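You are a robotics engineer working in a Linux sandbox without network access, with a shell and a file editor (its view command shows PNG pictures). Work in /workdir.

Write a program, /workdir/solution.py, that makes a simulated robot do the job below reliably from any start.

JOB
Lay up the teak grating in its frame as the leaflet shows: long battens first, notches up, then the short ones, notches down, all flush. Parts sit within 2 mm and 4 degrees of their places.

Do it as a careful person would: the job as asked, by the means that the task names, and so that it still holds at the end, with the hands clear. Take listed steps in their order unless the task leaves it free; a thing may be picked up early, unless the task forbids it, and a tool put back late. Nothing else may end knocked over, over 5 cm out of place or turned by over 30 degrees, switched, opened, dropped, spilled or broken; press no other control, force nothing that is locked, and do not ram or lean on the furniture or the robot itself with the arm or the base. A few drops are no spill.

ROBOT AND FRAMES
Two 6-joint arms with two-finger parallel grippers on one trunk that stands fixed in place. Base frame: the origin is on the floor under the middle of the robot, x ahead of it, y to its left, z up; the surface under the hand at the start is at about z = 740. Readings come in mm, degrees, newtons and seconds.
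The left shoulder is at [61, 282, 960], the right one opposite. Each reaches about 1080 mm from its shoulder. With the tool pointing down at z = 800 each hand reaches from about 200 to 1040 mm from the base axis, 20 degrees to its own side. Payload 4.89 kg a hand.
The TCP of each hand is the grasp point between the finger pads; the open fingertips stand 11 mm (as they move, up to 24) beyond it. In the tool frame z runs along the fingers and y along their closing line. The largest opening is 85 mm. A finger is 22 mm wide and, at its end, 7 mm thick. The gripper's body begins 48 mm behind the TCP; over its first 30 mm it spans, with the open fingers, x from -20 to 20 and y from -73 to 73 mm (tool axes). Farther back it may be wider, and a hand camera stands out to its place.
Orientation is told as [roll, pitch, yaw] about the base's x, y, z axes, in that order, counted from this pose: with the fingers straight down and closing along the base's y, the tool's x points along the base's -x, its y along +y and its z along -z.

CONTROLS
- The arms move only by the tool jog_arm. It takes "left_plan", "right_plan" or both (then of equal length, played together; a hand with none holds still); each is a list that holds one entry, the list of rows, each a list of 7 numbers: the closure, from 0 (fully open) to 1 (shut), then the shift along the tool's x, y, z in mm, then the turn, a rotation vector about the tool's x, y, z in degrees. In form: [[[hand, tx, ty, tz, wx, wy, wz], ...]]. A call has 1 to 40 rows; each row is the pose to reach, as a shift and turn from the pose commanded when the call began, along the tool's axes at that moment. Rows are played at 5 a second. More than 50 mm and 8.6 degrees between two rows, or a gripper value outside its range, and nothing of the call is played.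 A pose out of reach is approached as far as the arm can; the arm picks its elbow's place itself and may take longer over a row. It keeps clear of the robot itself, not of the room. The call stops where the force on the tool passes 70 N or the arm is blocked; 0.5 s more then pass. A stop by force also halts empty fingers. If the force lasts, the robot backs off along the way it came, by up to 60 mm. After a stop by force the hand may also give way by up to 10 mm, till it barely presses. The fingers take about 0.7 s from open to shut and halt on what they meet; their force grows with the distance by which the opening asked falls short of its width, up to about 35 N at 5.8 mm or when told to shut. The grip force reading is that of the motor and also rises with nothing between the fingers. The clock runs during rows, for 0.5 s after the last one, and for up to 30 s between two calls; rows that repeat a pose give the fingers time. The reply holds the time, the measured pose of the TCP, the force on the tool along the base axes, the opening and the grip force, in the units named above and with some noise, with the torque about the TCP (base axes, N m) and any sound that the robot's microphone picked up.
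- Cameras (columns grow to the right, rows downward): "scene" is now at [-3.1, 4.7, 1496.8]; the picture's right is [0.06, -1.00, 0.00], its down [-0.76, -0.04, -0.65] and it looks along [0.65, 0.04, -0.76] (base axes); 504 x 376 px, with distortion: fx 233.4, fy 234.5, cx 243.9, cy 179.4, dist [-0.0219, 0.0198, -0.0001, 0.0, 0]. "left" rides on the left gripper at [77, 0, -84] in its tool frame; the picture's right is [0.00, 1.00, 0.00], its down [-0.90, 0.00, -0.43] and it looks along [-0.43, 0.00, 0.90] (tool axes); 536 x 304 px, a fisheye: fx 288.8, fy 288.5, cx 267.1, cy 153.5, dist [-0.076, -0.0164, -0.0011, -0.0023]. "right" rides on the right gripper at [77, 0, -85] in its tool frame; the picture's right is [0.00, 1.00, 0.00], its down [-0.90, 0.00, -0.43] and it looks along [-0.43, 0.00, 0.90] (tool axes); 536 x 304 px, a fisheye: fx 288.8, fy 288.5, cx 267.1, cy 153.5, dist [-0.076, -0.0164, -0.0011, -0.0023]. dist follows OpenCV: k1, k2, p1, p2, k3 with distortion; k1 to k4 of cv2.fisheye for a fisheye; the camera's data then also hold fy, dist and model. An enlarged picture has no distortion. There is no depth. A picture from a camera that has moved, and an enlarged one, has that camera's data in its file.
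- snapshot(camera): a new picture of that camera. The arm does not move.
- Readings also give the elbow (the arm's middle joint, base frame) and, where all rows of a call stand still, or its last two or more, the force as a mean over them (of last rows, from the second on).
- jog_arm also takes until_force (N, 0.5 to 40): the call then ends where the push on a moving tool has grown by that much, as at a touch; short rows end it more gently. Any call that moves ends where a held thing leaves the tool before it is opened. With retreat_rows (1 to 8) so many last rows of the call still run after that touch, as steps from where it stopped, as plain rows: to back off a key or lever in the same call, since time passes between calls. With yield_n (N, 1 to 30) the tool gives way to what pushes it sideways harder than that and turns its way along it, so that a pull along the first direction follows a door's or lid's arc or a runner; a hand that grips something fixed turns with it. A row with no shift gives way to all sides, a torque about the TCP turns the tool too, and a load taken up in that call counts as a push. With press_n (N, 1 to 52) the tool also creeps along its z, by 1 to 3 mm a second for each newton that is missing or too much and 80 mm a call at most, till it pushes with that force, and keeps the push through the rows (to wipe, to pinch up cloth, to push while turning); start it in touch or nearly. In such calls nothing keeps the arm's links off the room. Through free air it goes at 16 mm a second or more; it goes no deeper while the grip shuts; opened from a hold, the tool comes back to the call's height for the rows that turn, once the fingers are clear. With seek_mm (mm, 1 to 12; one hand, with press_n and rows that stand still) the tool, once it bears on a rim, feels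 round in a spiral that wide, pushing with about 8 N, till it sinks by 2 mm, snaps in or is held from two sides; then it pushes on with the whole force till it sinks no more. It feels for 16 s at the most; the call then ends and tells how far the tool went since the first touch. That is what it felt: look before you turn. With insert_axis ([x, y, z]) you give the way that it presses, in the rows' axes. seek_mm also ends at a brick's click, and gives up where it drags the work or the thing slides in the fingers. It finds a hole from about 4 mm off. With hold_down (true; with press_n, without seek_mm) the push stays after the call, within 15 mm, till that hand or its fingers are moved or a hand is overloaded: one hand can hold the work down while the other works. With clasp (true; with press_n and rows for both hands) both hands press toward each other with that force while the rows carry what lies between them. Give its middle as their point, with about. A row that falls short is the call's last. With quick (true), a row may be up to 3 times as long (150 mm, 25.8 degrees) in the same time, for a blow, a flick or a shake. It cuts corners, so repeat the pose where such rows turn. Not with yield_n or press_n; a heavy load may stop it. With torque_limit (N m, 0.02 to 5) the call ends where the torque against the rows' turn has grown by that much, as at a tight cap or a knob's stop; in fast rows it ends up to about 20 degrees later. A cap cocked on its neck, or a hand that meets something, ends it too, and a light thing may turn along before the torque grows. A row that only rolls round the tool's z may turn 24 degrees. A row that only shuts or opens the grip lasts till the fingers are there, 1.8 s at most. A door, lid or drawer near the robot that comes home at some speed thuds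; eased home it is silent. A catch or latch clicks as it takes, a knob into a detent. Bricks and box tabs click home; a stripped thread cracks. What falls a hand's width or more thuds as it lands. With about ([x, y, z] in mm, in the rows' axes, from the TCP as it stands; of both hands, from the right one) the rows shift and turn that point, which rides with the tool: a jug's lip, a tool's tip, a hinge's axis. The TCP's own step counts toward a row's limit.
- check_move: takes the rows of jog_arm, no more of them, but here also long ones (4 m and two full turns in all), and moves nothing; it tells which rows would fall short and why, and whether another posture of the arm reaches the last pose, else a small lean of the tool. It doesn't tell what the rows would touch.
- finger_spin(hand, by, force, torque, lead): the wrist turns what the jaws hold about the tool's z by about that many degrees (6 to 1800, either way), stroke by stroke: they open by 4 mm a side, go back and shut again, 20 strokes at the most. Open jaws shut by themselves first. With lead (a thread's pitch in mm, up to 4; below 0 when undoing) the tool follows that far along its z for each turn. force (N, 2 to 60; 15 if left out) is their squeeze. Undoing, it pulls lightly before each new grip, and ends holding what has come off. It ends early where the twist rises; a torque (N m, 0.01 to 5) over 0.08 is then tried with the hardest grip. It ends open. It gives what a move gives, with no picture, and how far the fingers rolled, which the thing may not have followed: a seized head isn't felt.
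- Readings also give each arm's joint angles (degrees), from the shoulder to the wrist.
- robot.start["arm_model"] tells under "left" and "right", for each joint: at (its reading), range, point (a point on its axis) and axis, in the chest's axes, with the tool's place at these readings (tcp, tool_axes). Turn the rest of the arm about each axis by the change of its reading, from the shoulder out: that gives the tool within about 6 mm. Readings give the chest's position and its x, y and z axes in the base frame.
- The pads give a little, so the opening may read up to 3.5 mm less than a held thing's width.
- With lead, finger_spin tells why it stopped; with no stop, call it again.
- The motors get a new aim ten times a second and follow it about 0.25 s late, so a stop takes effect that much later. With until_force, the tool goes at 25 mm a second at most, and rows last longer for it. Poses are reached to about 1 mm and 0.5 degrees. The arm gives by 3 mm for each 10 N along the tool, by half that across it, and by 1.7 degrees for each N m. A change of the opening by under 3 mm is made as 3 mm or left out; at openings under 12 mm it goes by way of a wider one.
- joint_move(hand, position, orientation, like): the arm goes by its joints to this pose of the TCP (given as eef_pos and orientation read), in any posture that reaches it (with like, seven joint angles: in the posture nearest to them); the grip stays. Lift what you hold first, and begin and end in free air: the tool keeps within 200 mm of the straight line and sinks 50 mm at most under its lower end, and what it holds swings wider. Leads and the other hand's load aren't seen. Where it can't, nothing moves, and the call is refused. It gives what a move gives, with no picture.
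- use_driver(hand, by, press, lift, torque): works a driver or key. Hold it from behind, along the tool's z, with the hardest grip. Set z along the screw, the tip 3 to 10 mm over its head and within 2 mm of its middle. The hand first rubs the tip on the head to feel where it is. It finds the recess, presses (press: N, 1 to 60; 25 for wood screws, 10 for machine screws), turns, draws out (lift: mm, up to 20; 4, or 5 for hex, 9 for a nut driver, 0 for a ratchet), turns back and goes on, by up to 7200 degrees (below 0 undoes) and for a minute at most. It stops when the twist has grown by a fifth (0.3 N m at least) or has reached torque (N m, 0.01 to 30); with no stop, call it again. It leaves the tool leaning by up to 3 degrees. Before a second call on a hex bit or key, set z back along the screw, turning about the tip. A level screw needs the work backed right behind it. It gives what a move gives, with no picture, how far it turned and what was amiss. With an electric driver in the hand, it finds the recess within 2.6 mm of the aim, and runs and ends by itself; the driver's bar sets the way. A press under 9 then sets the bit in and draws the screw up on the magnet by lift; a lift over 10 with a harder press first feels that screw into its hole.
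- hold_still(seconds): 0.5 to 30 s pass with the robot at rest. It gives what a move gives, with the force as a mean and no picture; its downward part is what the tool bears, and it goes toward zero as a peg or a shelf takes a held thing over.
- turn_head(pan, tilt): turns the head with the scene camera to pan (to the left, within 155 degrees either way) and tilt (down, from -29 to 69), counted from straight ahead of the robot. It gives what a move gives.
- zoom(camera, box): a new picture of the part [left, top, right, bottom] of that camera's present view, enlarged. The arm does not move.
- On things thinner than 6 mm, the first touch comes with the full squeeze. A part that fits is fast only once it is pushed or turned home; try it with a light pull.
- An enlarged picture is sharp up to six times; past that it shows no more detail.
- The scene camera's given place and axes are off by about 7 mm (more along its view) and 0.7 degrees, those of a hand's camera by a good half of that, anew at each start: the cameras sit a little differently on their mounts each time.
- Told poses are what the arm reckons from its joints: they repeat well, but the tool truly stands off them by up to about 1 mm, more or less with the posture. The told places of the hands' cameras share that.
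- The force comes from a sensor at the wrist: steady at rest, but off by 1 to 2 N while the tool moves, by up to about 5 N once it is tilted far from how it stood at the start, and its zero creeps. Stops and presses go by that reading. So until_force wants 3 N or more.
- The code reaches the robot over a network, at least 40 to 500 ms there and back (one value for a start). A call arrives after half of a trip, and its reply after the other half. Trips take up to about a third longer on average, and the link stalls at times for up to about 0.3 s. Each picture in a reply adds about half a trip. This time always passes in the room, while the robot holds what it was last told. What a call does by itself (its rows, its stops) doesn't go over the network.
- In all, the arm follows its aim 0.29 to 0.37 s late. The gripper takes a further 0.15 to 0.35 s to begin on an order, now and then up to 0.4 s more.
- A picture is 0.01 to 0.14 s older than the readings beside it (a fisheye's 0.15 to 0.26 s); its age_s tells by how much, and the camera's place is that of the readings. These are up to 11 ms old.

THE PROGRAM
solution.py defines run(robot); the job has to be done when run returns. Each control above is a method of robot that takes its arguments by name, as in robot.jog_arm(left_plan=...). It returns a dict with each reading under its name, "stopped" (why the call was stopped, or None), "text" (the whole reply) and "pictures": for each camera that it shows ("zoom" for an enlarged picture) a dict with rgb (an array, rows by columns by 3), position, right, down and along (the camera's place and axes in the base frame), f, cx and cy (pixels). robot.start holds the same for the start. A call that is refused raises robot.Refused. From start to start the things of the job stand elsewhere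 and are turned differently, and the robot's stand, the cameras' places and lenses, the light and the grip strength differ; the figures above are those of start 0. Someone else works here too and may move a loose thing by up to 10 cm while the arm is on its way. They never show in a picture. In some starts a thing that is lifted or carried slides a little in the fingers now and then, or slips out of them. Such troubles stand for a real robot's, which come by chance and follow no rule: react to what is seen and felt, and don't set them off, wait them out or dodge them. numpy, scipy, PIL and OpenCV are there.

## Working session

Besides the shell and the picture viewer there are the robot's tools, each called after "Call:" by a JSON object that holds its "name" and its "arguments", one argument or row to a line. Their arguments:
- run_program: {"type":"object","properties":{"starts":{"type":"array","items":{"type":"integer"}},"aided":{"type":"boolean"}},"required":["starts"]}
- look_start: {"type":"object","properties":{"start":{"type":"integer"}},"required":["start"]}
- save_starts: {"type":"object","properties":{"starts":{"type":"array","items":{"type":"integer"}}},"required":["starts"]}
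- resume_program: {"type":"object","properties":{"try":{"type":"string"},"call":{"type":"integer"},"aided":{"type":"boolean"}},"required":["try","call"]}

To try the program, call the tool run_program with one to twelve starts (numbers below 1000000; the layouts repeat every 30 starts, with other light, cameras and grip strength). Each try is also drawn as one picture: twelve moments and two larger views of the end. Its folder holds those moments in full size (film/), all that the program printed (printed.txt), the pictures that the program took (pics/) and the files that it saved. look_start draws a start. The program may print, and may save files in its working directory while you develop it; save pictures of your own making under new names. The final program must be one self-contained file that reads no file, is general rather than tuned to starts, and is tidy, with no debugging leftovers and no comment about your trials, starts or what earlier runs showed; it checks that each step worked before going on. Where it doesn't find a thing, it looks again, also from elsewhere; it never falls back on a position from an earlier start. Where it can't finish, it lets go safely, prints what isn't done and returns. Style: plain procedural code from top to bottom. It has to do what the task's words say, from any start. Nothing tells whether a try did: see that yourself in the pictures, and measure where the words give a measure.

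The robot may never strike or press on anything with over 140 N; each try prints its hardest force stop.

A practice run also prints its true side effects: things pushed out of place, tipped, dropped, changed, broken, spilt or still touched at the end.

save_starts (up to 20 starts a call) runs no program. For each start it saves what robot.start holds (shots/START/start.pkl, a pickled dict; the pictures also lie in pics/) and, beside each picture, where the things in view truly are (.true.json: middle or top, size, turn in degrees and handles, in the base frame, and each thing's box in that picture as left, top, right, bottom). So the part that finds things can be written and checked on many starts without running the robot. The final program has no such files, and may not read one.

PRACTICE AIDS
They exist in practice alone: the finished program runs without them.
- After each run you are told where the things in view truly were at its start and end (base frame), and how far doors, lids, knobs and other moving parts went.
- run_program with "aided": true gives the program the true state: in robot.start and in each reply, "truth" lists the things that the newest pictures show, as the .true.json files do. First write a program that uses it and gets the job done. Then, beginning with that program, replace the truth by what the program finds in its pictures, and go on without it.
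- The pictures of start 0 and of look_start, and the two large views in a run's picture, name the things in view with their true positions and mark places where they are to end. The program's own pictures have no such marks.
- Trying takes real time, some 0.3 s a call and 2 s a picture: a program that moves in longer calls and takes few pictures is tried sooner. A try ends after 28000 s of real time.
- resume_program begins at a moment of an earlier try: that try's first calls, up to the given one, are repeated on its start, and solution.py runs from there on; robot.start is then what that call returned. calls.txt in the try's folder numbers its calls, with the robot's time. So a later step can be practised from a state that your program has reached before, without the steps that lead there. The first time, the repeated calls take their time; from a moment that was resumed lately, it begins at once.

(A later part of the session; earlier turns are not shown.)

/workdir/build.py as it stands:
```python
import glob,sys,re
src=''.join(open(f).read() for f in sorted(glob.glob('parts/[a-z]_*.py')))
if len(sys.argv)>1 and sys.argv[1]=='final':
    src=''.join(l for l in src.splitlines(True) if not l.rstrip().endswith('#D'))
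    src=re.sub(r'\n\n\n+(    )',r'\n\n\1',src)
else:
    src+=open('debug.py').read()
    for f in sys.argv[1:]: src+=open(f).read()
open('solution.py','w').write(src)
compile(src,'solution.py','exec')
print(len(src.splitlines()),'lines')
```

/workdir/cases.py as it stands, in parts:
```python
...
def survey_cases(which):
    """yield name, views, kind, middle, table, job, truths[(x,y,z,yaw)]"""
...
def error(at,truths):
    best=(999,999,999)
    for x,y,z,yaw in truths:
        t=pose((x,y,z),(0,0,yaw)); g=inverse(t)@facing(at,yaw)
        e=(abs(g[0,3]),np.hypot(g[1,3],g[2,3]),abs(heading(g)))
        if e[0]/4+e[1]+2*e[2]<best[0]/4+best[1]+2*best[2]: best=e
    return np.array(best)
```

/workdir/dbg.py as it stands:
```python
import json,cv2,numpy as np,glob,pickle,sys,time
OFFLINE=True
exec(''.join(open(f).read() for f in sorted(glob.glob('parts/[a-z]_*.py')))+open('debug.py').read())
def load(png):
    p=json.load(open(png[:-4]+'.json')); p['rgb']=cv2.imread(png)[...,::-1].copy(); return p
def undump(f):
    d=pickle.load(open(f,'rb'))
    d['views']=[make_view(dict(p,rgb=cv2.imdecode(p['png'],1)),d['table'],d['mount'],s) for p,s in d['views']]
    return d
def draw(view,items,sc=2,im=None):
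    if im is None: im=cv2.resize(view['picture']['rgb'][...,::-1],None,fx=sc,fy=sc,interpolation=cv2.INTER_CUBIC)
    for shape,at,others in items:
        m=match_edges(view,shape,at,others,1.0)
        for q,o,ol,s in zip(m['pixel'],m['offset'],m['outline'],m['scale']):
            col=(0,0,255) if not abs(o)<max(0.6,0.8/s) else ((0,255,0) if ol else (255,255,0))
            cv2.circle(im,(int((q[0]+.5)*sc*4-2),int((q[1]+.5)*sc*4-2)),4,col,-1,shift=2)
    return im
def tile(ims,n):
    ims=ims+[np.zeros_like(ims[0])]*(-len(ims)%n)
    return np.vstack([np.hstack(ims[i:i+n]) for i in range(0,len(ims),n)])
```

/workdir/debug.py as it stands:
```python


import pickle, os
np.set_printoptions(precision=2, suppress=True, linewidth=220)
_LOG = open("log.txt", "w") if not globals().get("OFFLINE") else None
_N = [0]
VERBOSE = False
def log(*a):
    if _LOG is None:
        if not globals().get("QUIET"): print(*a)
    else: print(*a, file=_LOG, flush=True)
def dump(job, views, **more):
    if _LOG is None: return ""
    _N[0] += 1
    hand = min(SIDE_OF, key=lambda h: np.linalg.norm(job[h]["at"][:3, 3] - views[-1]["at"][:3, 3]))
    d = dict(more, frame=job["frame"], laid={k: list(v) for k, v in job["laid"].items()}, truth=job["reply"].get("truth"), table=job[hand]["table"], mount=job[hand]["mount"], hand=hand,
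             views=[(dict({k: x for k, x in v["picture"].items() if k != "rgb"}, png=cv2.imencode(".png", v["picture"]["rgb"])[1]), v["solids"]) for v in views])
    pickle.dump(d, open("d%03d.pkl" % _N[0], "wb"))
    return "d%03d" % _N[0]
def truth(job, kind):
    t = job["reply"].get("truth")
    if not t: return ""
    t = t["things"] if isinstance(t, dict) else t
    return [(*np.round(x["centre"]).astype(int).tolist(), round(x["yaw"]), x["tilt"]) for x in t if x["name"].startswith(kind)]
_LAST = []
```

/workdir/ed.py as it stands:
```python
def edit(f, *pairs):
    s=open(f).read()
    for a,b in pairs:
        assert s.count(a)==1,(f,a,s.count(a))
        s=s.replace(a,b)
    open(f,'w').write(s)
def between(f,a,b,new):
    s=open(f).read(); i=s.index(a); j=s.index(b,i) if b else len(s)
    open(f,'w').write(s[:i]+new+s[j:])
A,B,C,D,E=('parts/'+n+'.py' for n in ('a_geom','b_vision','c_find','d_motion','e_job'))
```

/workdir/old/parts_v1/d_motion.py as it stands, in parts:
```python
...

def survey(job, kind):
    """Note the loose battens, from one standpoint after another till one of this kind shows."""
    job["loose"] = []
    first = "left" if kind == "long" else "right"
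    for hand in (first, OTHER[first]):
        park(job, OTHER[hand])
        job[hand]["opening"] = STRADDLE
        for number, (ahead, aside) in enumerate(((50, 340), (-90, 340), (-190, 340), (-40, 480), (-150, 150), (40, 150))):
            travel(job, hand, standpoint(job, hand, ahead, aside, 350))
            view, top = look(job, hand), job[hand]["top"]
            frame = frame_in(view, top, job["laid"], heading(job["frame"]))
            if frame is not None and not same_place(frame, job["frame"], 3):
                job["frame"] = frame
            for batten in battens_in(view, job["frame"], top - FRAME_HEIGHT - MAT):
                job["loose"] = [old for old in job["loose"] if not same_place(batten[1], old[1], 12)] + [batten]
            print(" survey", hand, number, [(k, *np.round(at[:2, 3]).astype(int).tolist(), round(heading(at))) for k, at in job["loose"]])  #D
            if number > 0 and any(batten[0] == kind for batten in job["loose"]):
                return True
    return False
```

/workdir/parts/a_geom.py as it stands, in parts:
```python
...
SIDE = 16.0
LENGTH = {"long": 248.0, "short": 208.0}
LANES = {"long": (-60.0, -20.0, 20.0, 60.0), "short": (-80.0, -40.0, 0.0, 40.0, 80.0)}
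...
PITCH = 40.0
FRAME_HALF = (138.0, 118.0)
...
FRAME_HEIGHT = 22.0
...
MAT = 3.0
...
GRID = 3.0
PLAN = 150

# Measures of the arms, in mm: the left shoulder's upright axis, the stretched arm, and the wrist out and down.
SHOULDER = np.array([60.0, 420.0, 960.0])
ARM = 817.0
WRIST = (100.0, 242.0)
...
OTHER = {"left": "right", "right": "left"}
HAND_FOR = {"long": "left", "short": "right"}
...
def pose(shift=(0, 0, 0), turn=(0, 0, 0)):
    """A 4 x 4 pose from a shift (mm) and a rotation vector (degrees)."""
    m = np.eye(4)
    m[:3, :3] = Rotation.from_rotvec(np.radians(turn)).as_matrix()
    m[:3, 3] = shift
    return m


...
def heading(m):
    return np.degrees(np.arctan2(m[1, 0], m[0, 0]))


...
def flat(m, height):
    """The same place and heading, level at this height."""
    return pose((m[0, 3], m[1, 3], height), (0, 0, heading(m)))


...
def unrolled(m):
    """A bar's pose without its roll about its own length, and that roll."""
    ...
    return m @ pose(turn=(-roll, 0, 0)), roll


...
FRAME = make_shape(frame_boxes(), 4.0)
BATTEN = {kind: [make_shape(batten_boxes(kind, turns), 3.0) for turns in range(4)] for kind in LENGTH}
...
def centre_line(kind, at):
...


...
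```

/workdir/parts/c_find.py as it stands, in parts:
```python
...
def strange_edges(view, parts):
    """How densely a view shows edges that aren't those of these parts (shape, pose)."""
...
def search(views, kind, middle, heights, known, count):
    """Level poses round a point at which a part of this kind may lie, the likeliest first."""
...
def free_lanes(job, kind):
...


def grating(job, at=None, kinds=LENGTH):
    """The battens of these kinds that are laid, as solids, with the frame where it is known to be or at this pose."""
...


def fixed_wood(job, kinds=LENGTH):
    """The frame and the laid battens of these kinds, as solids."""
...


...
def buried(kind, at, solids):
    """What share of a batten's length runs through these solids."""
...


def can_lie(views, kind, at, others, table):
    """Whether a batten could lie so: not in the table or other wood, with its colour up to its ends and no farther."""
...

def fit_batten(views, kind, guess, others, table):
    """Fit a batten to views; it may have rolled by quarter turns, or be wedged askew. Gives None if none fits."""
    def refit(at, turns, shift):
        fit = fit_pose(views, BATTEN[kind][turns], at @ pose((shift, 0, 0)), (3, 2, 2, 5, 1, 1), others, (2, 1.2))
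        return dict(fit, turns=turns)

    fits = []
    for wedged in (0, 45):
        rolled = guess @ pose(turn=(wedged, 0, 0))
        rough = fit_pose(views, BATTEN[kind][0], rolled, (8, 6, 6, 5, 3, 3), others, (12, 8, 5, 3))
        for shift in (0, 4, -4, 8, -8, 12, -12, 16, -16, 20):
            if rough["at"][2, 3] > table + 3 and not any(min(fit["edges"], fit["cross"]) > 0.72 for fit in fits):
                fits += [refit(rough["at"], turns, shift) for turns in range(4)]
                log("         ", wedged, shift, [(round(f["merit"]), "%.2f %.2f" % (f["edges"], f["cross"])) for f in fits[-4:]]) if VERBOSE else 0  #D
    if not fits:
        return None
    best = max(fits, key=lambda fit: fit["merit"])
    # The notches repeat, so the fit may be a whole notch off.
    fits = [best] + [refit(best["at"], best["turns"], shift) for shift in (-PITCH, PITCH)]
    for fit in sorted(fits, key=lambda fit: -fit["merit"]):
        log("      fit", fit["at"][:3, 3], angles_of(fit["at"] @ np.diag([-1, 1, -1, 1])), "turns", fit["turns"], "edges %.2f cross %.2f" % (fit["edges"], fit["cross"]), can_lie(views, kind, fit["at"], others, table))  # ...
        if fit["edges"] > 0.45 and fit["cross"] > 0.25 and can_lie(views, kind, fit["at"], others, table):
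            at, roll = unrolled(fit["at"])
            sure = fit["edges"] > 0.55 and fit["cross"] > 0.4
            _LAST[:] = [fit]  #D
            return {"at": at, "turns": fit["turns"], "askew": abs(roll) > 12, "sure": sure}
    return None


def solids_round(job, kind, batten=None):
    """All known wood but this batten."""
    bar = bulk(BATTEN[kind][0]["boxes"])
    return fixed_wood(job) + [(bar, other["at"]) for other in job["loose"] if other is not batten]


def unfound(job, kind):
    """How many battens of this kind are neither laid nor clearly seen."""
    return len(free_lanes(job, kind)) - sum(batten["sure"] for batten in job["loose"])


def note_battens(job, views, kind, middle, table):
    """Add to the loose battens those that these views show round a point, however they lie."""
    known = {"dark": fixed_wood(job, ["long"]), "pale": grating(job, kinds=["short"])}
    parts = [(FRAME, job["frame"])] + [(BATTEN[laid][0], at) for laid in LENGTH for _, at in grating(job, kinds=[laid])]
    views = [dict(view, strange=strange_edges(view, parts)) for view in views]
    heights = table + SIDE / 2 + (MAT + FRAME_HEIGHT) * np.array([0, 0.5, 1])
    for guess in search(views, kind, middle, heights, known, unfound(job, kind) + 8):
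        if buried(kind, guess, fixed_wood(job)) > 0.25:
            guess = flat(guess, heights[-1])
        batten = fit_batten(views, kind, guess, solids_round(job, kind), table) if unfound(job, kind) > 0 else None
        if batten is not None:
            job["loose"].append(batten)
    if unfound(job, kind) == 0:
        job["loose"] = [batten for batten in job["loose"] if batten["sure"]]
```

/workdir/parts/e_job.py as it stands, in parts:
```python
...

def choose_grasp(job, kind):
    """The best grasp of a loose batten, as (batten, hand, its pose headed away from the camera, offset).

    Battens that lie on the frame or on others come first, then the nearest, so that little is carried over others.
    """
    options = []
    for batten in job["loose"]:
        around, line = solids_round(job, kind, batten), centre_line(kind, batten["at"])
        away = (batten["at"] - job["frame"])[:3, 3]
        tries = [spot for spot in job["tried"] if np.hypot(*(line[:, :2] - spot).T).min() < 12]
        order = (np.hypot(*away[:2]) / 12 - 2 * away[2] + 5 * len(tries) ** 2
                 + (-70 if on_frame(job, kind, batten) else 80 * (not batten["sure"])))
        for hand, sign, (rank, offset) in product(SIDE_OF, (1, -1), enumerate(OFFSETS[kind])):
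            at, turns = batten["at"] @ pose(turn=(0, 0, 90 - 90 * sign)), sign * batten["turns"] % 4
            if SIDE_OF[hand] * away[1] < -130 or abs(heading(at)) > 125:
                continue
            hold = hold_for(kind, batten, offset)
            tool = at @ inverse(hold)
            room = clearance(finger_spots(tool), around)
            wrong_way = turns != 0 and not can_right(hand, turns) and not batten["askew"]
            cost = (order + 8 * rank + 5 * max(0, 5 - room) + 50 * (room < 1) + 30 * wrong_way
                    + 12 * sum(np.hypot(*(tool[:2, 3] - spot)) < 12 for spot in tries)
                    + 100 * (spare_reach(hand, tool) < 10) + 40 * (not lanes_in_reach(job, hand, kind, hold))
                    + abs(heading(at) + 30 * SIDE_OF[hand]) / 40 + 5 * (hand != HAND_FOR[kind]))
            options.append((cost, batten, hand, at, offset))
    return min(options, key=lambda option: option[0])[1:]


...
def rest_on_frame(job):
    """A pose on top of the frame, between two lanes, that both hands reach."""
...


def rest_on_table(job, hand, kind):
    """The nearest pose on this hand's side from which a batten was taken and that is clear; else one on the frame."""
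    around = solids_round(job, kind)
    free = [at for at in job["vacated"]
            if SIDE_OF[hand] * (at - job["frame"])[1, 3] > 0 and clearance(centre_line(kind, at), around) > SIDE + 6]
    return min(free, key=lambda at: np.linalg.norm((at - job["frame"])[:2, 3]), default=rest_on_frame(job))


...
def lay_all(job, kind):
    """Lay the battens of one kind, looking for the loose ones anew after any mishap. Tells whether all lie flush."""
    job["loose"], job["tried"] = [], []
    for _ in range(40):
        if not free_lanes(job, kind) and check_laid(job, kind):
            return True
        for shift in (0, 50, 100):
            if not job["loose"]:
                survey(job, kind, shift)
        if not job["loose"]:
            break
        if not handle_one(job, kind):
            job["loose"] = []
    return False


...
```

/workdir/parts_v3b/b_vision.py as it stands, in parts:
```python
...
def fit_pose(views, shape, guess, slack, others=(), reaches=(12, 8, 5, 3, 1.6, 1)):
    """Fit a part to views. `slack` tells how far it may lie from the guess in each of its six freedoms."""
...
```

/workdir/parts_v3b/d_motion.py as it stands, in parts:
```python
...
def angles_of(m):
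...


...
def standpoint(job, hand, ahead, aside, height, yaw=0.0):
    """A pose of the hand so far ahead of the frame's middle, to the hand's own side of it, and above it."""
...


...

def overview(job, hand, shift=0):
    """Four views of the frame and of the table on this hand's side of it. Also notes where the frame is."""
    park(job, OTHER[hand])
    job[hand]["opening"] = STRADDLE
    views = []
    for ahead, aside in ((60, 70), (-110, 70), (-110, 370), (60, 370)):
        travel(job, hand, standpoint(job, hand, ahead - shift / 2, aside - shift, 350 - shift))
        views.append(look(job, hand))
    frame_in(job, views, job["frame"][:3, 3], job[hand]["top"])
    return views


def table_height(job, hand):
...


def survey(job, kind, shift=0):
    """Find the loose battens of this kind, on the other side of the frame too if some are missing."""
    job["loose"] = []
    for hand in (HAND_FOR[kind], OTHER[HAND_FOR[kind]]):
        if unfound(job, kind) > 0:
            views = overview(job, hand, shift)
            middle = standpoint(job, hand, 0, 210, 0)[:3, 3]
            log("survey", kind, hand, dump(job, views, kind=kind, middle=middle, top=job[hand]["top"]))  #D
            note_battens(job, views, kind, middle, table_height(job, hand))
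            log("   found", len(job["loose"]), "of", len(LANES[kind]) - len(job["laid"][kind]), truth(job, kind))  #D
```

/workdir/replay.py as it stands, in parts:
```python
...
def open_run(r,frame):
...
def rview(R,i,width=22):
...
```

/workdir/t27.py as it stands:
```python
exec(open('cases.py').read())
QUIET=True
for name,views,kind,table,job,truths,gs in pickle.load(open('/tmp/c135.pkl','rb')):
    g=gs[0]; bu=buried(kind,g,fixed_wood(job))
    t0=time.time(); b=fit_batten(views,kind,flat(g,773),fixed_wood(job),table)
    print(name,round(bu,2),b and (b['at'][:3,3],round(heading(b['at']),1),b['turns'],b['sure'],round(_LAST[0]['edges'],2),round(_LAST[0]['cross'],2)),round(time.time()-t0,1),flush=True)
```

```bash
cd /workdir && cat > e3.py <<'EOF'
exec(open('ed.py').read())
between(C,'def unfound(',None,'''def unfound(job, kind):
    """How many battens of this kind are neither laid nor clearly seen."""
    return len(free_lanes(job, kind)) - sum(batten["sure"] for batten in job["loose"])


def note_battens(job, views, kind, middle, table):
    """Add to the loose battens those that views show clearly round a point, however they lie. Gives doubtful ones."""
    known = {"dark": fixed_wood(job, ["long"]), "pale": grating(job, kinds=["short"])}
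    parts = [(FRAME, job["frame"])] + [(BATTEN[laid][0], at) for laid in LENGTH for _, at in grating(job, kinds=[laid])]
    views = [dict(view, strange=strange_edges(view, parts)) for view in views]
    heights = table + SIDE / 2 + (MAT + FRAME_HEIGHT) * np.array([0, 0.5, 1])
    doubtful = []
    for guess in search(views, kind, middle, heights, known, unfound(job, kind) + 8):
        if buried(kind, guess, fixed_wood(job)) > 0.25:
            guess = flat(guess, heights[-1])
        batten = fit_batten(views, kind, guess, solids_round(job, kind), table) if unfound(job, kind) > 0 else None
        if batten is not None:
            (job["loose"] if batten["sure"] else doubtful).append(batten)
    return doubtful
''')
edit(C,('fit["edges"] > 0.55 and fit["cross"] > 0.4\n','fit["edges"] > 0.55 and fit["cross"] > 0.45\n'))
between(D,'def survey(',None,'''def survey(job, kind):
    """Find the loose battens of this kind; while some are missing, from the frame's other side too, and from nearer."""
    job["loose"], doubtful = [], []
    for shift, hand in product((0, 50, 100), (HAND_FOR[kind], OTHER[HAND_FOR[kind]])):
        if unfound(job, kind) > 0:
            views = overview(job, hand, shift)
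            middle = standpoint(job, hand, 0, 210, 0)[:3, 3]
            log("survey", kind, hand, dump(job, views, kind=kind, middle=middle, top=job[hand]["top"]))  #D
            doubtful += note_battens(job, views, kind, middle, table_height(job, hand))
            log("   found", len(job["loose"]), "of", len(LANES[kind]) - len(job["laid"][kind]), "doubtful", len(doubtful), truth(job, kind))  #D
    for batten in doubtful:
        # Behind the frame stands the leaflet, whose drawings may pass for a batten.
        behind = (batten["at"] - job["frame"])[0, 3] > FRAME_HALF[0]
        if unfound(job, kind) > 0 and not behind and buried(kind, batten["at"], solids_round(job, kind)) < 0.25:
            job["loose"].append(batten)
''')
edit(D,('def overview(job, hand, shift=0):','def overview(job, hand, shift):'))
edit(E,('''        for shift in (0, 50, 100):
            if not job["loose"]:
                survey(job, kind, shift)
''','''        if not job["loose"]:
            survey(job, kind)
'''),
('''def choose_grasp(''','''def tries_at(job, kind, at):
    """The spots along a batten at this pose where a grasp has been tried before."""
    line = centre_line(kind, at)[:, :2]
    return [spot for spot in job["tried"] if np.hypot(*(line - spot).T).min() < 12]


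def choose_grasp('''),
('''        around, line = solids_round(job, kind, batten), centre_line(kind, batten["at"])
        away = (batten["at"] - job["frame"])[:3, 3]
        tries = [spot for spot in job["tried"] if np.hypot(*(line[:, :2] - spot).T).min() < 12]
''','''        around, tries = solids_round(job, kind, batten), tries_at(job, kind, batten["at"])
        away = (batten["at"] - job["frame"])[:3, 3]
'''),
('''    """The nearest pose on this hand's side from which a batten was taken and that is clear; else one on the frame."""
''','''    """A clear pose on this hand's side from which a batten was taken with ease; else one on the frame."""
'''),
('''    return min(free, key=lambda at: np.linalg.norm((at - job["frame"])[:2, 3]), default=rest_on_frame(job))
''','''    free.sort(key=lambda at: (max(1, len(tries_at(job, kind, at))), np.linalg.norm((at - job["frame"])[:2, 3])))
    return free[0] if free else rest_on_frame(job)
'''))
EOF
python e3.py; cat > t28.py <<'EOF'
exec(open('replay.py').read())
QUIET=True
frame=pose((705.2,20.8,765),(0,0,-80.4)); R=open_run('runs/022_start135',frame)
job={'frame':frame,'laid':{'long':[0,1,2,3],'short':[0,1,2,3]},'loose':[]}
rng=np.random.default_rng(0)
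for i in (52,62,72,108,128,166,194):
    views=[rview(R,i),rview(R,i+1)]
    for k in range(3):
        g=pose((710,0.4,773),(0,0,9.6))@pose(rng.normal(0,1,3)*(3,1.5,1),rng.normal(0,1,3)*(0,0.5,1))
        b=fit_batten(views,'short',g,fixed_wood(job),740)
        print(i,b and (b['at'][:3,3],round(heading(b['at']),1),b['turns'],b['askew'],b['sure'],round(_LAST[0]['edges'],2),round(_LAST[0]['cross'],2)),flush=True)
EOF
python t28.py
```

```text
52 (array([709.61,   1.24, 773.18]), np.float64(9.6), 1, np.False_, np.True_, np.float64(0.85), np.float64(0.83))
52 (array([709.71,   1.41, 772.89]), np.float64(9.6), 1, np.False_, np.True_, np.float64(0.84), np.float64(0.84))
52 (array([709.68,   1.41, 772.91]), np.float64(9.6), 1, np.False_, np.True_, np.float64(0.85), np.float64(0.85))
62 (array([709.36,   1.26, 773.12]), np.float64(9.5), 1, np.False_, np.True_, np.float64(0.84), np.float64(0.85))
62 (array([709.52,   1.31, 773.06]), np.float64(9.5), 1, np.False_, np.True_, np.float64(0.84), np.float64(0.84))
62 (array([709.33,   1.24, 773.1 ]), np.float64(9.5), 1, np.False_, np.True_, np.float64(0.85), np.float64(0.85))
72 (array([709.68,   4.23, 772.73]), np.float64(11.0), 2, np.False_, np.False_, np.float64(0.47), np.float64(0.68))
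72 (array([749.48,   8.31, 772.85]), np.float64(9.8), 1, np.False_, np.True_, np.float64(0.71), np.float64(0.49))
72 (array([710.11,   1.36, 772.91]), np.float64(9.6), 1, np.False_, np.True_, np.float64(0.83), np.float64(0.8))
108 (array([710.13,   1.8 , 773.82]), np.float64(9.6), 0, np.True_, np.False_, np.float64(0.53), np.float64(0.32))
108 None
108 (array([710.02,   1.66, 772.43]), np.float64(9.6), 1, np.False_, np.True_, np.float64(0.81), np.float64(0.73))
128 (array([709.9 ,   1.61, 773.21]), np.float64(9.5), 1, np.False_, np.True_, np.float64(0.78), np.float64(0.8))
128 (array([709.9 ,   1.6 , 773.22]), np.float64(9.5), 1, np.False_, np.True_, np.float64(0.79), np.float64(0.8))
128 (array([709.84,   1.59, 773.23]), np.float64(9.5), 1, np.False_, np.True_, np.float64(0.78), np.float64(0.81))
166 (array([708.68,   1.63, 774.35]), np.float64(9.4), 1, np.False_, np.True_, np.float64(0.76), np.float64(0.73))
166 (array([708.83,   1.64, 774.13]), np.float64(9.4), 1, np.False_, np.True_, np.float64(0.76), np.float64(0.77))
166 (array([708.69,   1.63, 774.43]), np.float64(9.4), 1, np.False_, np.True_, np.float64(0.75), np.float64(0.74))
194 (array([710.26,   1.46, 772.06]), np.float64(9.8), 1, np.False_, np.True_, np.float64(0.79), np.float64(0.7))
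194 (array([710.24,   1.48, 772.11]), np.float64(9.8), 1, np.False_, np.True_, np.float64(0.8), np.float64(0.72))
194 (array([710.25,   1.47, 772.09]), np.float64(9.8), 1, np.False_, np.True_, np.float64(0.8), np.float64(0.74))
```

```bash
cd /workdir && cat > e4.py <<'EOF'
exec(open('ed.py').read())
between(C,'def fit_batten(','def solids_round(','''def fit_batten(views, kind, guess, others, table):
    """Fit a batten to views; it may have rolled by quarter turns, or be wedged askew. Gives None if none fits."""
    def refit(at, turns, shift):
        fit = fit_pose(views, BATTEN[kind][turns], at @ pose(shift), (3, 2, 2, 5, 1, 1), others, (2, 1.2))
        return dict(fit, turns=turns)

    def try_shifts(at, shifts):
        for shift in shifts:
            if at[2, 3] > table + 3 and not any(min(fit["edges"], fit["cross"]) > 0.72 for fit in fits):
                fits.extend(refit(at, turns, shift) for turns in range(4))
        fits.sort(key=lambda fit: -fit["merit"])

    fits = []
    for wedged in (0, 45):
        rolled = guess @ pose(turn=(wedged, 0, 0))
        rough = fit_pose(views, BATTEN[kind][0], rolled, (8, 6, 6, 5, 3, 3), others, (12, 8, 5, 3))
        try_shifts(rough["at"], [(x, 0, 0) for x in (0, 4, -4, 8, -8, 12, -12, 16, -16, 20)])
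    if not fits:
        return None
    # On other wood a batten has little outline, and the rough fit may settle beside it.
    if fits[0]["edges"] > 0.35:
        try_shifts(guess, NUDGES)
        try_shifts(fits[0]["at"], NUDGES)
    # The notches repeat, so the fit may be a whole notch off.
    best = fits[0]
    fits = [best] + [refit(best["at"], best["turns"], (x, 0, 0)) for x in (-PITCH, PITCH)]
    for fit in sorted(fits, key=lambda fit: -fit["merit"]):
        log("      fit", fit["at"][:3, 3], angles_of(fit["at"] @ np.diag([-1, 1, -1, 1])), "turns", fit["turns"], "edges %.2f cross %.2f" % (fit["edges"], fit["cross"]), can_lie(views, kind, fit["at"], others, table))  #D
        if fit["edges"] > 0.45 and fit["cross"] > 0.25 and can_lie(views, kind, fit["at"], others, table):
            at, roll = unrolled(fit["at"])
            sure = fit["edges"] > 0.55 and fit["cross"] > 0.45
            _LAST[:] = [fit]  #D
            return {"at": at, "turns": fit["turns"], "askew": abs(roll) > 12, "sure": sure}
    return None


''')
edit(A,('''PLAN = 150
''','''PLAN = 150

# Shifts, in mm, from which a batten that fits poorly is fitted again.
NUDGES = [(0, 0, 0), (0, 2.5, 0), (0, -2.5, 0), (4, 0, 0), (-4, 0, 0), (0, 0, 2.5), (0, 0, -2.5)]
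'''))
EOF
python e4.py; sed -i 's/for k in range(3)/for k in range(5)/; s/(52,62,72,108,128,166,194)/(72,108,166)/' t28.py; python t28.py; python t27.py
```

```text
72 (array([710.11,   1.37, 772.91]), np.float64(9.6), 1, np.False_, np.True_, np.float64(0.83), np.float64(0.8))
72 (array([710.1 ,   1.34, 772.9 ]), np.float64(9.6), 1, np.False_, np.True_, np.float64(0.83), np.float64(0.8))
72 (array([710.08,   1.33, 772.9 ]), np.float64(9.6), 1, np.False_, np.True_, np.float64(0.83), np.float64(0.8))
72 (array([710.04,   1.34, 772.95]), np.float64(9.6), 1, np.False_, np.True_, np.float64(0.83), np.float64(0.8))
72 (array([710.08,   1.35, 772.91]), np.float64(9.6), 1, np.False_, np.True_, np.float64(0.83), np.float64(0.79))
108 (array([710.05,   1.66, 772.41]), np.float64(9.6), 1, np.False_, np.True_, np.float64(0.81), np.float64(0.73))
108 (array([709.95,   1.7 , 772.5 ]), np.float64(9.6), 1, np.False_, np.True_, np.float64(0.8), np.float64(0.73))
108 None
108 (array([710.03,   1.67, 772.43]), np.float64(9.6), 1, np.False_, np.True_, np.float64(0.81), np.float64(0.73))
108 (array([710.  ,   1.65, 772.46]), np.float64(9.6), 1, np.False_, np.True_, np.float64(0.81), np.float64(0.74))
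166 (array([708.66,   1.62, 774.44]), np.float64(9.4), 1, np.False_, np.True_, np.float64(0.75), np.float64(0.74))
166 (array([708.81,   1.66, 774.32]), np.float64(9.5), 1, np.False_, np.True_, np.float64(0.75), np.float64(0.73))
166 (array([708.71,   1.64, 774.44]), np.float64(9.4), 1, np.False_, np.True_, np.float64(0.75), np.float64(0.73))
166 (array([708.73,   1.63, 774.36]), np.float64(9.4), 1, np.False_, np.True_, np.float64(0.75), np.float64(0.73))
166 (array([708.68,   1.63, 774.43]), np.float64(9.4), 1, np.False_, np.True_, np.float64(0.76), np.float64(0.74))
135:54 0.4 (array([711.1 ,  -1.71, 771.25]), np.float64(9.6), 1, np.True_, np.float64(0.78), np.float64(0.75)) 4.9
135:58 0.47 (array([710.04,  -0.59, 772.31]), np.float64(10.0), 1, np.True_, np.float64(0.74), np.float64(0.84)) 4.3
135:64 0.4 (array([710.67,  -1.28, 771.62]), np.float64(9.6), 1, np.True_, np.float64(0.81), np.float64(0.72)) 6.7
135:68 0.4 (array([709.92,  -0.14, 774.68]), np.float64(9.6), 1, np.True_, np.float64(0.7), np.float64(0.75)) 6.1
135:82 0.43 (array([708.89,  -1.95, 776.62]), np.float64(9.5), 1, np.True_, np.float64(0.62), np.float64(0.5)) 6.6
135:86 0.47 (array([709.64,  -0.05, 773.32]), np.float64(9.5), 1, np.True_, np.float64(0.76), np.float64(0.8)) 6.2
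135:90 0.43 (array([709.74,   0.79, 772.87]), np.float64(9.5), 1, np.True_, np.float64(0.71), np.float64(0.6)) 6.2
135:94 0.4 (array([709.8 ,   0.71, 773.7 ]), np.float64(9.5), 1, np.True_, np.float64(0.73), np.float64(0.79)) 0.7
135:100 0.4 (array([711.35,  -1.3 , 771.61]), np.float64(9.7), 1, np.True_, np.float64(0.77), np.float64(0.64)) 6.6
```

```bash
cd /workdir && cat > t29.py <<'EOF'
exec(open('cases.py').read())
QUIET=True
for name,views,kind,middle,table,job,truths in survey_cases(sys.argv[1:]):
    t0=time.time(); d=note_battens(job,views,kind,middle,table)
    tag=lambda b:('T' if (lambda e:e[0]<10 and e[1]<6 and e[2]<3)(error(b['at'],truths)) else 'F%s'%b['at'][:3,3].round())
    print(name,kind,'need',len(free_lanes(job,kind)),'sure',*[tag(b) for b in job['loose']],'| doubtful',*[tag(b) for b in d],'|',round(time.time()-t0),'s',flush=True)
EOF
for r in runs/0{1[5-9],2[01]}_*; do [ -f $r/log.txt ] && echo $r $(grep -c ^survey $r/log.txt); done
(OMP_NUM_THREADS=1 python t29.py runs/02[01]_* runs/019_* > /tmp/r1.txt 2>&1 &) ; (OMP_NUM_THREADS=1 python t29.py runs/018_* runs/017_* > /tmp/r2.txt 2>&1 &) ; sleep 500; cat /tmp/r1.txt /tmp/r2.txt
```

```text
runs/016_start67 0
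runs/017_start65 0
runs/018_start63 5
runs/018_start68 2
runs/018_start78 2
runs/018_start82 4
runs/018_start87 2
runs/018_start89 2
runs/019_start106 20
runs/019_start91 5
runs/019_start95 14
runs/020_start106 16
runs/020_start113 7
runs/020_start97 8
runs/021_start100 9
runs/021_start104 14
020_start106:d001 long need 4 sure T T T T | doubtful | 2 s
020_start106:d003 long need 4 sure T T T T | doubtful | 7 s
020_start106:d007 long need 3 sure T T T | doubtful | 7 s
020_start106:d009 long need 3 sure T T T | doubtful | 5 s
020_start106:d011 long need 3 sure T T T | doubtful | 2 s
020_start106:d016 long need 2 sure T T | doubtful | 2 s
020_start106:d018 long need 2 sure T T | doubtful | 2 s
020_start106:d022 long need 1 sure T | doubtful | 1 s
020_start106:d026 short need 5 sure T T T T T | doubtful | 3 s
020_start106:d028 short need 5 sure T T T T T | doubtful | 3 s
020_start106:d030 short need 5 sure T T T T T | doubtful | 11 s
020_start106:d034 short need 4 sure T T T T | doubtful | 6 s
020_start106:d039 short need 3 sure T T T | doubtful | 4 s
020_start106:d041 short need 3 sure T T T | doubtful | 2 s
020_start106:d045 short need 2 sure T T | doubtful | 6 s
020_start106:d049 short need 1 sure T | doubtful | 1 s
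020_start113:d001 long need 4 sure T T T T | doubtful | 2 s
020_start113:d003 long need 4 sure T T T T | doubtful | 2 s
020_start113:d008 long need 3 sure T T T | doubtful | 2 s
020_start113:d016 short need 5 sure T T T T T | doubtful | 6 s
020_start113:d018 short need 5 sure T T T T T | doubtful | 3 s
020_start113:d026 short need 3 sure T T T | doubtful | 2 s
020_start113:d033 short need 1 sure T | doubtful | 7 s
020_start97:d001 long need 4 sure T T T T | doubtful | 2 s
020_start97:d003 long need 4 sure T T T T | doubtful | 2 s
020_start97:d007 long need 3 sure T T T | doubtful | 2 s
020_start97:d011 long need 2 sure T T | doubtful | 2 s
020_start97:d016 long need 1 sure T | doubtful | 1 s
020_start97:d020 short need 5 sure T T T T T | doubtful | 16 s
020_start97:d026 short need 3 sure T T T | doubtful | 2 s
020_start97:d032 short need 1 sure T | doubtful | 6 s
021_start100:d001 long need 4 sure T T T T | doubtful | 2 s
021_start100:d005 long need 3 sure T T T | doubtful | 2 s
021_start100:d007 long need 3 sure T T T | doubtful | 2 s
021_start100:d014 long need 1 sure T | doubtful | 7 s
021_start100:d018 short need 5 sure T T T T T | doubtful | 2 s
021_start100:d022 short need 4 sure T T T T | doubtful | 8 s
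021_start100:d024 short need 4 sure T T T T | doubtful | 8 s
021_start100:d031 short need 3 sure T T T | doubtful | 5 s
021_start100:d035 short need 2 sure T T | doubtful | 7 s
021_start104:d001 long need 4 sure T T T T | doubtful | 2 s
021_start104:d005 long need 3 sure T T T | doubtful | 3 s
021_start104:d012 long need 1 sure T | doubtful | 7 s
021_start104:d016 short need 5 sure T T T T T | doubtful | 2 s
021_start104:d020 short need 4 sure T T T T | doubtful | 7 s
021_start104:d022 short need 4 sure T T T T | doubtful | 7 s
021_start104:d029 short need 2 sure T T | doubtful | 7 s
021_start104:d030 short need 2 sure T | doubtful | 50 s
021_start104:d032 short need 2 sure T T | doubtful | 7 s
021_start104:d034 short need 2 sure T T | doubtful | 7 s
021_start104:d036 short need 2 sure T T | doubtful | 8 s
021_start104:d038 short need 2 sure T T | doubtful | 7 s
021_start104:d040 short need 2 sure T T | doubtful | 10 s
021_start104:d042 short need 2 sure T T | doubtful | 9 s
019_start106:d001 long need 4 sure T T T T | doubtful | 2 s
019_start106:d003 long need 4 sure T T T T | doubtful | 2 s
019_start106:d007 long need 3 sure T T T | doubtful | 6 s
019_start106:d011 long need 3 sure T T T | doubtful | 2 s
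019_start106:d015 long need 2 sure T T | doubtful | 1 s
019_start106:d019 long need 1 sure T | doubtful | 1 s
019_start106:d020 long need 1 sure T | doubtful | 5 s
019_start106:d021 long need 1 sure T | doubtful | 1 s
019_start106:d022 long need 1 sure T | doubtful | 10 s
019_start106:d023 long need 1 sure T | doubtful | 6 s
019_start106:d025 long need 1 sure T | doubtful | 5 s
019_start106:d026 long need 1 sure T | doubtful | 5 s
019_start106:d027 long need 1 sure T | doubtful | 1 s
019_start106:d028 long need 1 sure T | doubtful | 9 s
019_start106:d030 long need 1 sure T | doubtful | 2 s
019_start106:d031 long need 1 sure T | doubtful | 9 s
019_start106:d032 long need 1 sure T | doubtful | 1 s
019_start106:d033 long need 1 sure T | doubtful | 9 s
019_start106:d034 long need 1 sure T | doubtful | 9 s
019_start106:d035 long need 1 sure T | doubtful | 12 s
019_start91:d001 long need 4 sure T T T T | doubtful | 2 s
019_start91:d011 short need 5 sure T T T T T | doubtful | 2 s
019_start91:d013 short need 5 sure T T T T T | doubtful | 8 s
019_start91:d017 short need 4 sure T T T T | doubtful | 8 s
019_start91:d022 short need 3 sure T T T | doubtful | 2 s
019_start95:d001 long need 4 sure T T T T | doubtful | 2 s
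019_start95:d003 long need 4 sure T T T T | doubtful | 2 s
019_start95:d008 long need 3 sure T T T | doubtful | 2 s
019_start95:d012 long need 2 sure T T | doubtful | 1 s
019_start95:d014 long need 2 sure T T | doubtful | 1 s
019_start95:d018 long need 1 sure T | doubtful | 1 s
019_start95:d022 short need 5 sure T T T T T | doubtful | 2 s
019_start95:d024 short need 5 sure T T T T T | doubtful | 7 s
019_start95:d029 short need 4 sure T T T T | doubtful | 2 s
019_start95:d032 short need 4 sure T T T T | doubtful | 2 s
019_start95:d036 short need 3 sure T T T | doubtful | 2 s
019_start95:d038 short need 3 sure T T T | doubtful | 8 s
019_start95:d042 short need 2 sure T T | doubtful | 2 s
019_start95:d048 short need 1 sure T | doubtful | 1 s
018_start63:d001 long need 4 sure F[482. 517. 747.] F[714. 505. 746.] F[575. 513. 747.] F[655. 460. 746.] | doubtful | 2 s
018_start63:d003 long need 4 sure F[482. 517. 747.] F[714. 505. 746.] F[575. 513. 746.] F[611. 345. 763.] | doubtful | 2 s
018_start63:d005 long need 4 sure F[482. 519. 745.] F[714. 507. 744.] F[575. 514. 745.] F[610. 347. 762.] | doubtful | 2 s
018_start63:d015 short need 5 sure F[ 655. -163.  748.] F[ 556. -344.  747.] F[ 595. -123.  748.] F[ 661. -231.  747.] F[534. -47. 748.] | doubtful | 3 s
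018_start63:d019 short need 4 sure F[ 655. -163.  748.] F[ 556. -344.  747.] F[ 661. -231.  747.] F[586.  31. 773.] | doubtful | 2 s
018_start68:d001 long need 4 sure F[564. 362. 749.] F[787. 356. 748.] F[653. 404. 748.] F[711. 368. 748.] | doubtful | 2 s
018_start68:d013 short need 5 sure F[ 738. -199.  748.] F[ 741. -280.  747.] F[ 732. -327.  746.] F[ 661. -136.  748.] F[ 789. -456.  747.] | doubtful | 7 s
018_start78:d001 long need 4 sure F[593. 412. 747.] F[834. 359. 747.] F[669. 400. 747.] F[757. 386. 747.] | doubtful | 2 s
018_start78:d011 short need 5 sure F[ 734. -209.  748.] F[ 723. -265.  748.] F[ 696. -482.  746.] F[ 685. -327.  747.] F[ 657. -152.  748.] | doubtful | 3 s
018_start82:d001 long need 4 sure F[601. 411. 747.] F[751. 426. 747.] F[674. 449. 747.] F[818. 454. 747.] | doubtful | 2 s
018_start82:d005 long need 3 sure F[674. 449. 747.] F[818. 454. 746.] F[774. 507. 747.] | doubtful | 2 s
018_start82:d013 short need 5 sure F[ 678. -164.  749.] F[ 765. -213.  749.] F[ 707. -278.  747.] F[ 653. -399.  748.] F[ 752. -106.  749.] | doubtful | 6 s
018_start82:d023 short need 1 sure F[ 652. -399.  750.] | doubtful | 1 s
018_start87:d001 long need 4 sure F[510. 448. 747.] F[773. 475. 747.] F[626. 457. 747.] F[695. 464. 747.] | doubtful | 14 s
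018_start87:d011 short need 5 sure F[ 710. -125.  748.] F[ 659. -169.  748.] F[ 689. -349.  747.] F[ 670. -244.  747.] F[721. -56. 749.] | doubtful | 2 s
018_start89:d001 long need 4 sure F[579. 456. 748.] F[754. 496. 746.] F[698. 511. 747.] F[644. 484. 747.] | doubtful | 2 s
018_start89:d011 short need 5 sure F[ 733. -142.  749.] F[631. -90. 749.] F[ 702. -359.  748.] F[ 654. -210.  748.] F[571. -43. 748.] | doubtful | 6 s
```

```bash
cd /workdir && cat > t30.py <<'EOF'
exec(open('cases.py').read())
QUIET=True
for r in sys.argv[1:]:
    n=bad=0
    for l in open(r+'/log.txt'):
        if ' inspect ' in l:
            f=l.split()[-1]; d=undump(f'{r}/{f}.pkl'); t=d['truth']; t=t['things'] if isinstance(t,dict) else t
            truths=[(*x['centre'],x['yaw']) for x in t or [] if x['name'].startswith(d['kind'])]
            b=fit_batten(d['views'],d['kind'],d['at'],d['around'],d.get('top',765)-25); n+=1
            e=None if b is None else error(b['at'],truths)
            if b is None or not b['sure'] or e[0]>2 or e[1]>3 or e[2]>1.5:
                bad+=1; print(r,f,d['kind'],d['at'][:3,3].round(),'guess err',error(d['at'],truths).round(),b and (b['sure'],b['askew'],b['turns'],e.round(1)),flush=True)
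    print(r,n,'inspections',bad,'listed',flush=True)
EOF
(OMP_NUM_THREADS=1 python t30.py runs/02[01]_* > /tmp/r1.txt 2>&1 &) ; OMP_NUM_THREADS=1 python t30.py runs/019_* > /tmp/r2.txt 2>&1; sleep 60; cat /tmp/r1.txt /tmp/r2.txt; cat drop.py cfg.py
```

```text
runs/020_start106 d008 long [457. 464. 748.] guess err [49. 46.  0.] None
runs/020_start106 25 inspections 1 listed
runs/020_start113 18 inspections 0 listed
runs/020_start97 16 inspections 0 listed
runs/021_start100 25 inspections 0 listed
runs/021_start104 25 inspections 0 listed
runs/019_start106 d024 long [356. 575. 751.] guess err [249. 299.  78.] None
runs/019_start106 d029 long [ 356. -369.  767.] guess err [179. 440.  89.] None
runs/019_start106 12 inspections 2 listed
runs/019_start91 13 inspections 0 listed
runs/019_start95 26 inspections 0 listed


_seat = seat
_R = {}
def seat(job, hand, kind, lane):
    rng = _R.setdefault("rng", np.random.default_rng(int(abs(job["robot"].start["left_eef_pos"][0]) * 10) + SEED))
    n = _R[kind, lane] = _R.get((kind, lane), 0) + 1
    if n > 1 or rng.random() > SHARE:
        return _seat(job, hand, kind, lane)
    arm = job[hand]
    start, goal = arm["aim"] @ arm["hold"], seat_of(job, hand, kind, lane)
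    f = rng.uniform(0.35, 1.0)
    yaw = heading(start) + (heading(goal) - heading(start)) * f + rng.normal() * 20
    at = pose(start[:3, 3] * (1 - f) + goal[:3, 3] * f, (0, 0, np.clip(yaw, -120, 120)))
    if not bring(job, hand, at):
        return False
    roll = rng.choice([-60, 60]) if rng.random() < ROLLS else 0
    if roll:
        m = arm["aim"] @ arm["hold"]
        move(job, hand, raised(m, 20) @ inverse(arm["hold"]), raised(m, 20) @ pose(turn=(roll, 0, 0)) @ inverse(arm["hold"]))
    log("DROP", kind, hand, at[:2, 3], round(heading(at)), "f %.2f" % f, "roll", roll)
    grip(job, hand, 50)
    move(job, hand, raised(arm["aim"], 60))
    move(job, hand, hand_pose(arm["aim"][:3, 3], heading(at)))
    grip(job, hand, 0.0)
    return False


_handle_one = handle_one
def handle_one(job, kind):
    if job["reply"]["time"] > CAP:
        raise job["robot"].Refused("time cap")
    return _handle_one(job, kind)
SEED, SHARE, ROLLS, CAP = 1, 0.6, 0.5, 2500
```

```bash
cd /workdir && echo 'SEED, SHARE, ROLLS, CAP = 5, 0.6, 0.7, 2600' > cfg.py && python build.py drop.py cfg.py && cat show.sh chk.py
```

```text
1277 lines
#!/bin/bash
# condensed log
grep -vE "peak|far  |near  |press  |wiggle|frame_in|calibration|mount|changed by as much" runs/$1/log.txt | cut -c1-${2:-175}
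import sys,re,glob
# summary of logs
for r in sorted(glob.glob('runs/%s_*'%sys.argv[1])):
    L=open(r+'/log.txt').read().splitlines()
    print(r,'surveys',sum(l.startswith('survey') for l in L),'inspects',sum(' inspect ' in l for l in L),'aside',sum('set aside' in l for l in L),'!!',sum('!!' in l for l in L), 'printed:',open(r+'/printed.txt').read().strip()[:200])
    for l in L:
        if any(k in l for k in ('!!','check','set aside','DROP','blocked','thud')): print('    ',l[:170])
```

Call:
{"name": "run_program", "arguments": {
  "starts": [131,135,132],
  "aided": true
}}

```text
start 131: the program ran to its end; ended at 998 s after 506 calls; force stops 1, the hardest at 70 N; side effects: winch rest was pushed out of place; winch leaflet was pushed out of place; winch spacer was pushed out of place; winch bearing1 was pushed out of place; picture: runs/023_start131/film.png
truly, at the start (base frame, mm): grating frame middle [568.0, 108.0, 754.0], turned 85.0 degrees; long batten middle [531.0, 429.0, 748.0], turned 90.0 degrees; long batten middle [579.0, 418.0, 748.0], turned -96.0 degrees; long batten middle [658.0, 437.0, 748.0], turned -91.0 degrees; long batten middle [732.0, 406.0, 748.0], turned -86.0 degrees; short batten middle [521.0, -120.0, 748.0], turned -176.0 degrees; short batten middle [606.0, -164.0, 748.0], turned -1.0 degrees; short batten middle [638.0, -206.0, 748.0], turned 3.0 degrees; short batten middle [528.0, -271.0, 748.0], turned 5.0 degrees; short batten middle [683.0, -381.0, 748.0], turned -88.0 degrees; leaflet middle [871.0, 400.0, 873.0], turned 90.0 degrees; leaflet middle [884.0, -249.0, 873.0], turned -86.0 degrees
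truly, at the end (base frame, mm): grating frame middle [569.0, 108.0, 754.0], turned 86.0 degrees; long batten middle [509.0, 113.0, 757.0], turned 85.0 degrees; long batten middle [548.0, 109.0, 757.0], turned -95.0 degrees; long batten middle [588.0, 106.0, 757.0], turned 86.0 degrees; long batten middle [628.0, 103.0, 757.0], turned -94.0 degrees; short batten middle [575.0, 188.0, 757.0], turned 176.0 degrees; short batten middle [572.0, 148.0, 757.0], turned -4.0 degrees; short batten middle [569.0, 108.0, 757.0], turned -4.0 degrees; short batten middle [566.0, 68.0, 757.0], turned -4.0 degrees; short batten middle [562.0, 28.0, 757.0], turned -4.0 degrees

start 135: the program ran to its end; ended at 1815 s after 990 calls; force stops 0; side effects: none; picture: runs/023_start135/film.png
truly, at the start (base frame, mm): grating frame middle [705.0, 22.0, 754.0], turned 99.0 degrees; long batten middle [586.0, 397.0, 748.0], turned 70.0 degrees; long batten middle [675.0, 335.0, 748.0], turned -94.0 degrees; long batten middle [752.0, 351.0, 748.0], turned -95.0 degrees; long batten middle [824.0, 329.0, 748.0], turned -101.0 degrees; short batten middle [663.0, -213.0, 748.0], turned 0.0 degrees; short batten middle [744.0, -261.0, 748.0], turned 1.0 degrees; short batten middle [609.0, -320.0, 748.0], turned 8.0 degrees; short batten middle [720.0, -369.0, 748.0], turned 1.0 degrees; short batten middle [777.0, -487.0, 748.0], turned 54.0 degrees; leaflet middle [971.0, 300.0, 873.0], turned 90.0 degrees
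truly, at the end (base frame, mm): grating frame middle [707.0, 22.0, 754.0], turned 100.0 degrees; long batten middle [766.0, 32.0, 757.0], turned 100.0 degrees; long batten middle [648.0, 12.0, 757.0], turned -80.0 degrees; long batten middle [727.0, 25.0, 757.0], turned 100.0 degrees; long batten middle [687.0, 18.0, 757.0], turned -80.0 degrees; short batten middle [693.0, 101.0, 757.0], turned 10.0 degrees; short batten middle [714.0, -17.0, 757.0], turned 10.0 degrees; short batten middle [700.0, 61.0, 757.0], turned 10.0 degrees; short batten middle [707.0, 22.0, 757.0], turned 10.0 degrees; short batten middle [727.0, -129.0, 751.0], turned 10.0 degrees; leaflet middle [968.0, -367.0, 873.0], turned -92.0 degrees
Not done: 1 of the short battens aren't laid flush.

start 132: the program ran to its end; ended at 1272 s after 644 calls; force stops 0; side effects: none; picture: runs/023_start132/film.png
truly, at the start (base frame, mm): grating frame middle [655.0, 0.0, 754.0], turned -90.0 degrees; long batten middle [535.0, 418.0, 748.0], turned 68.0 degrees; long batten middle [634.0, 343.0, 748.0], turned -81.0 degrees; long batten middle [747.0, 367.0, 748.0], turned -89.0 degrees; long batten middle [794.0, 338.0, 748.0], turned -88.0 degrees; short batten middle [599.0, -196.0, 748.0], turned -4.0 degrees; short batten middle [658.0, -267.0, 748.0], turned -1.0 degrees; short batten middle [716.0, -313.0, 748.0], turned 174.0 degrees; short batten middle [705.0, -385.0, 748.0], turned -12.0 degrees; short batten middle [626.0, -510.0, 748.0], turned -44.0 degrees; leaflet middle [921.0, 300.0, 873.0], turned 90.0 degrees; leaflet middle [944.0, -382.0, 873.0], turned -92.0 degrees
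truly, at the end (base frame, mm): grating frame middle [676.0, -24.0, 754.0], turned -89.0 degrees; long batten middle [736.0, -23.0, 757.0], turned -89.0 degrees; long batten middle [616.0, -25.0, 757.0], turned -89.0 degrees; long batten middle [696.0, -24.0, 757.0], turned 91.0 degrees; long batten middle [656.0, -24.0, 757.0], turned -89.0 degrees; short batten middle [675.0, 56.0, 757.0], turned 1.0 degrees; short batten middle [676.0, 16.0, 757.0], turned 1.0 degrees; short batten middle [677.0, -64.0, 757.0], turned -179.0 degrees; short batten middle [676.0, -24.0, 757.0], turned 1.0 degrees; short batten middle [677.0, -104.0, 757.0], turned 1.0 degrees; leaflet middle [944.0, -382.0, 873.0], turned -92.0 degrees; leaflet middle [921.0, 300.0, 873.0], turned 90.0 degrees
```

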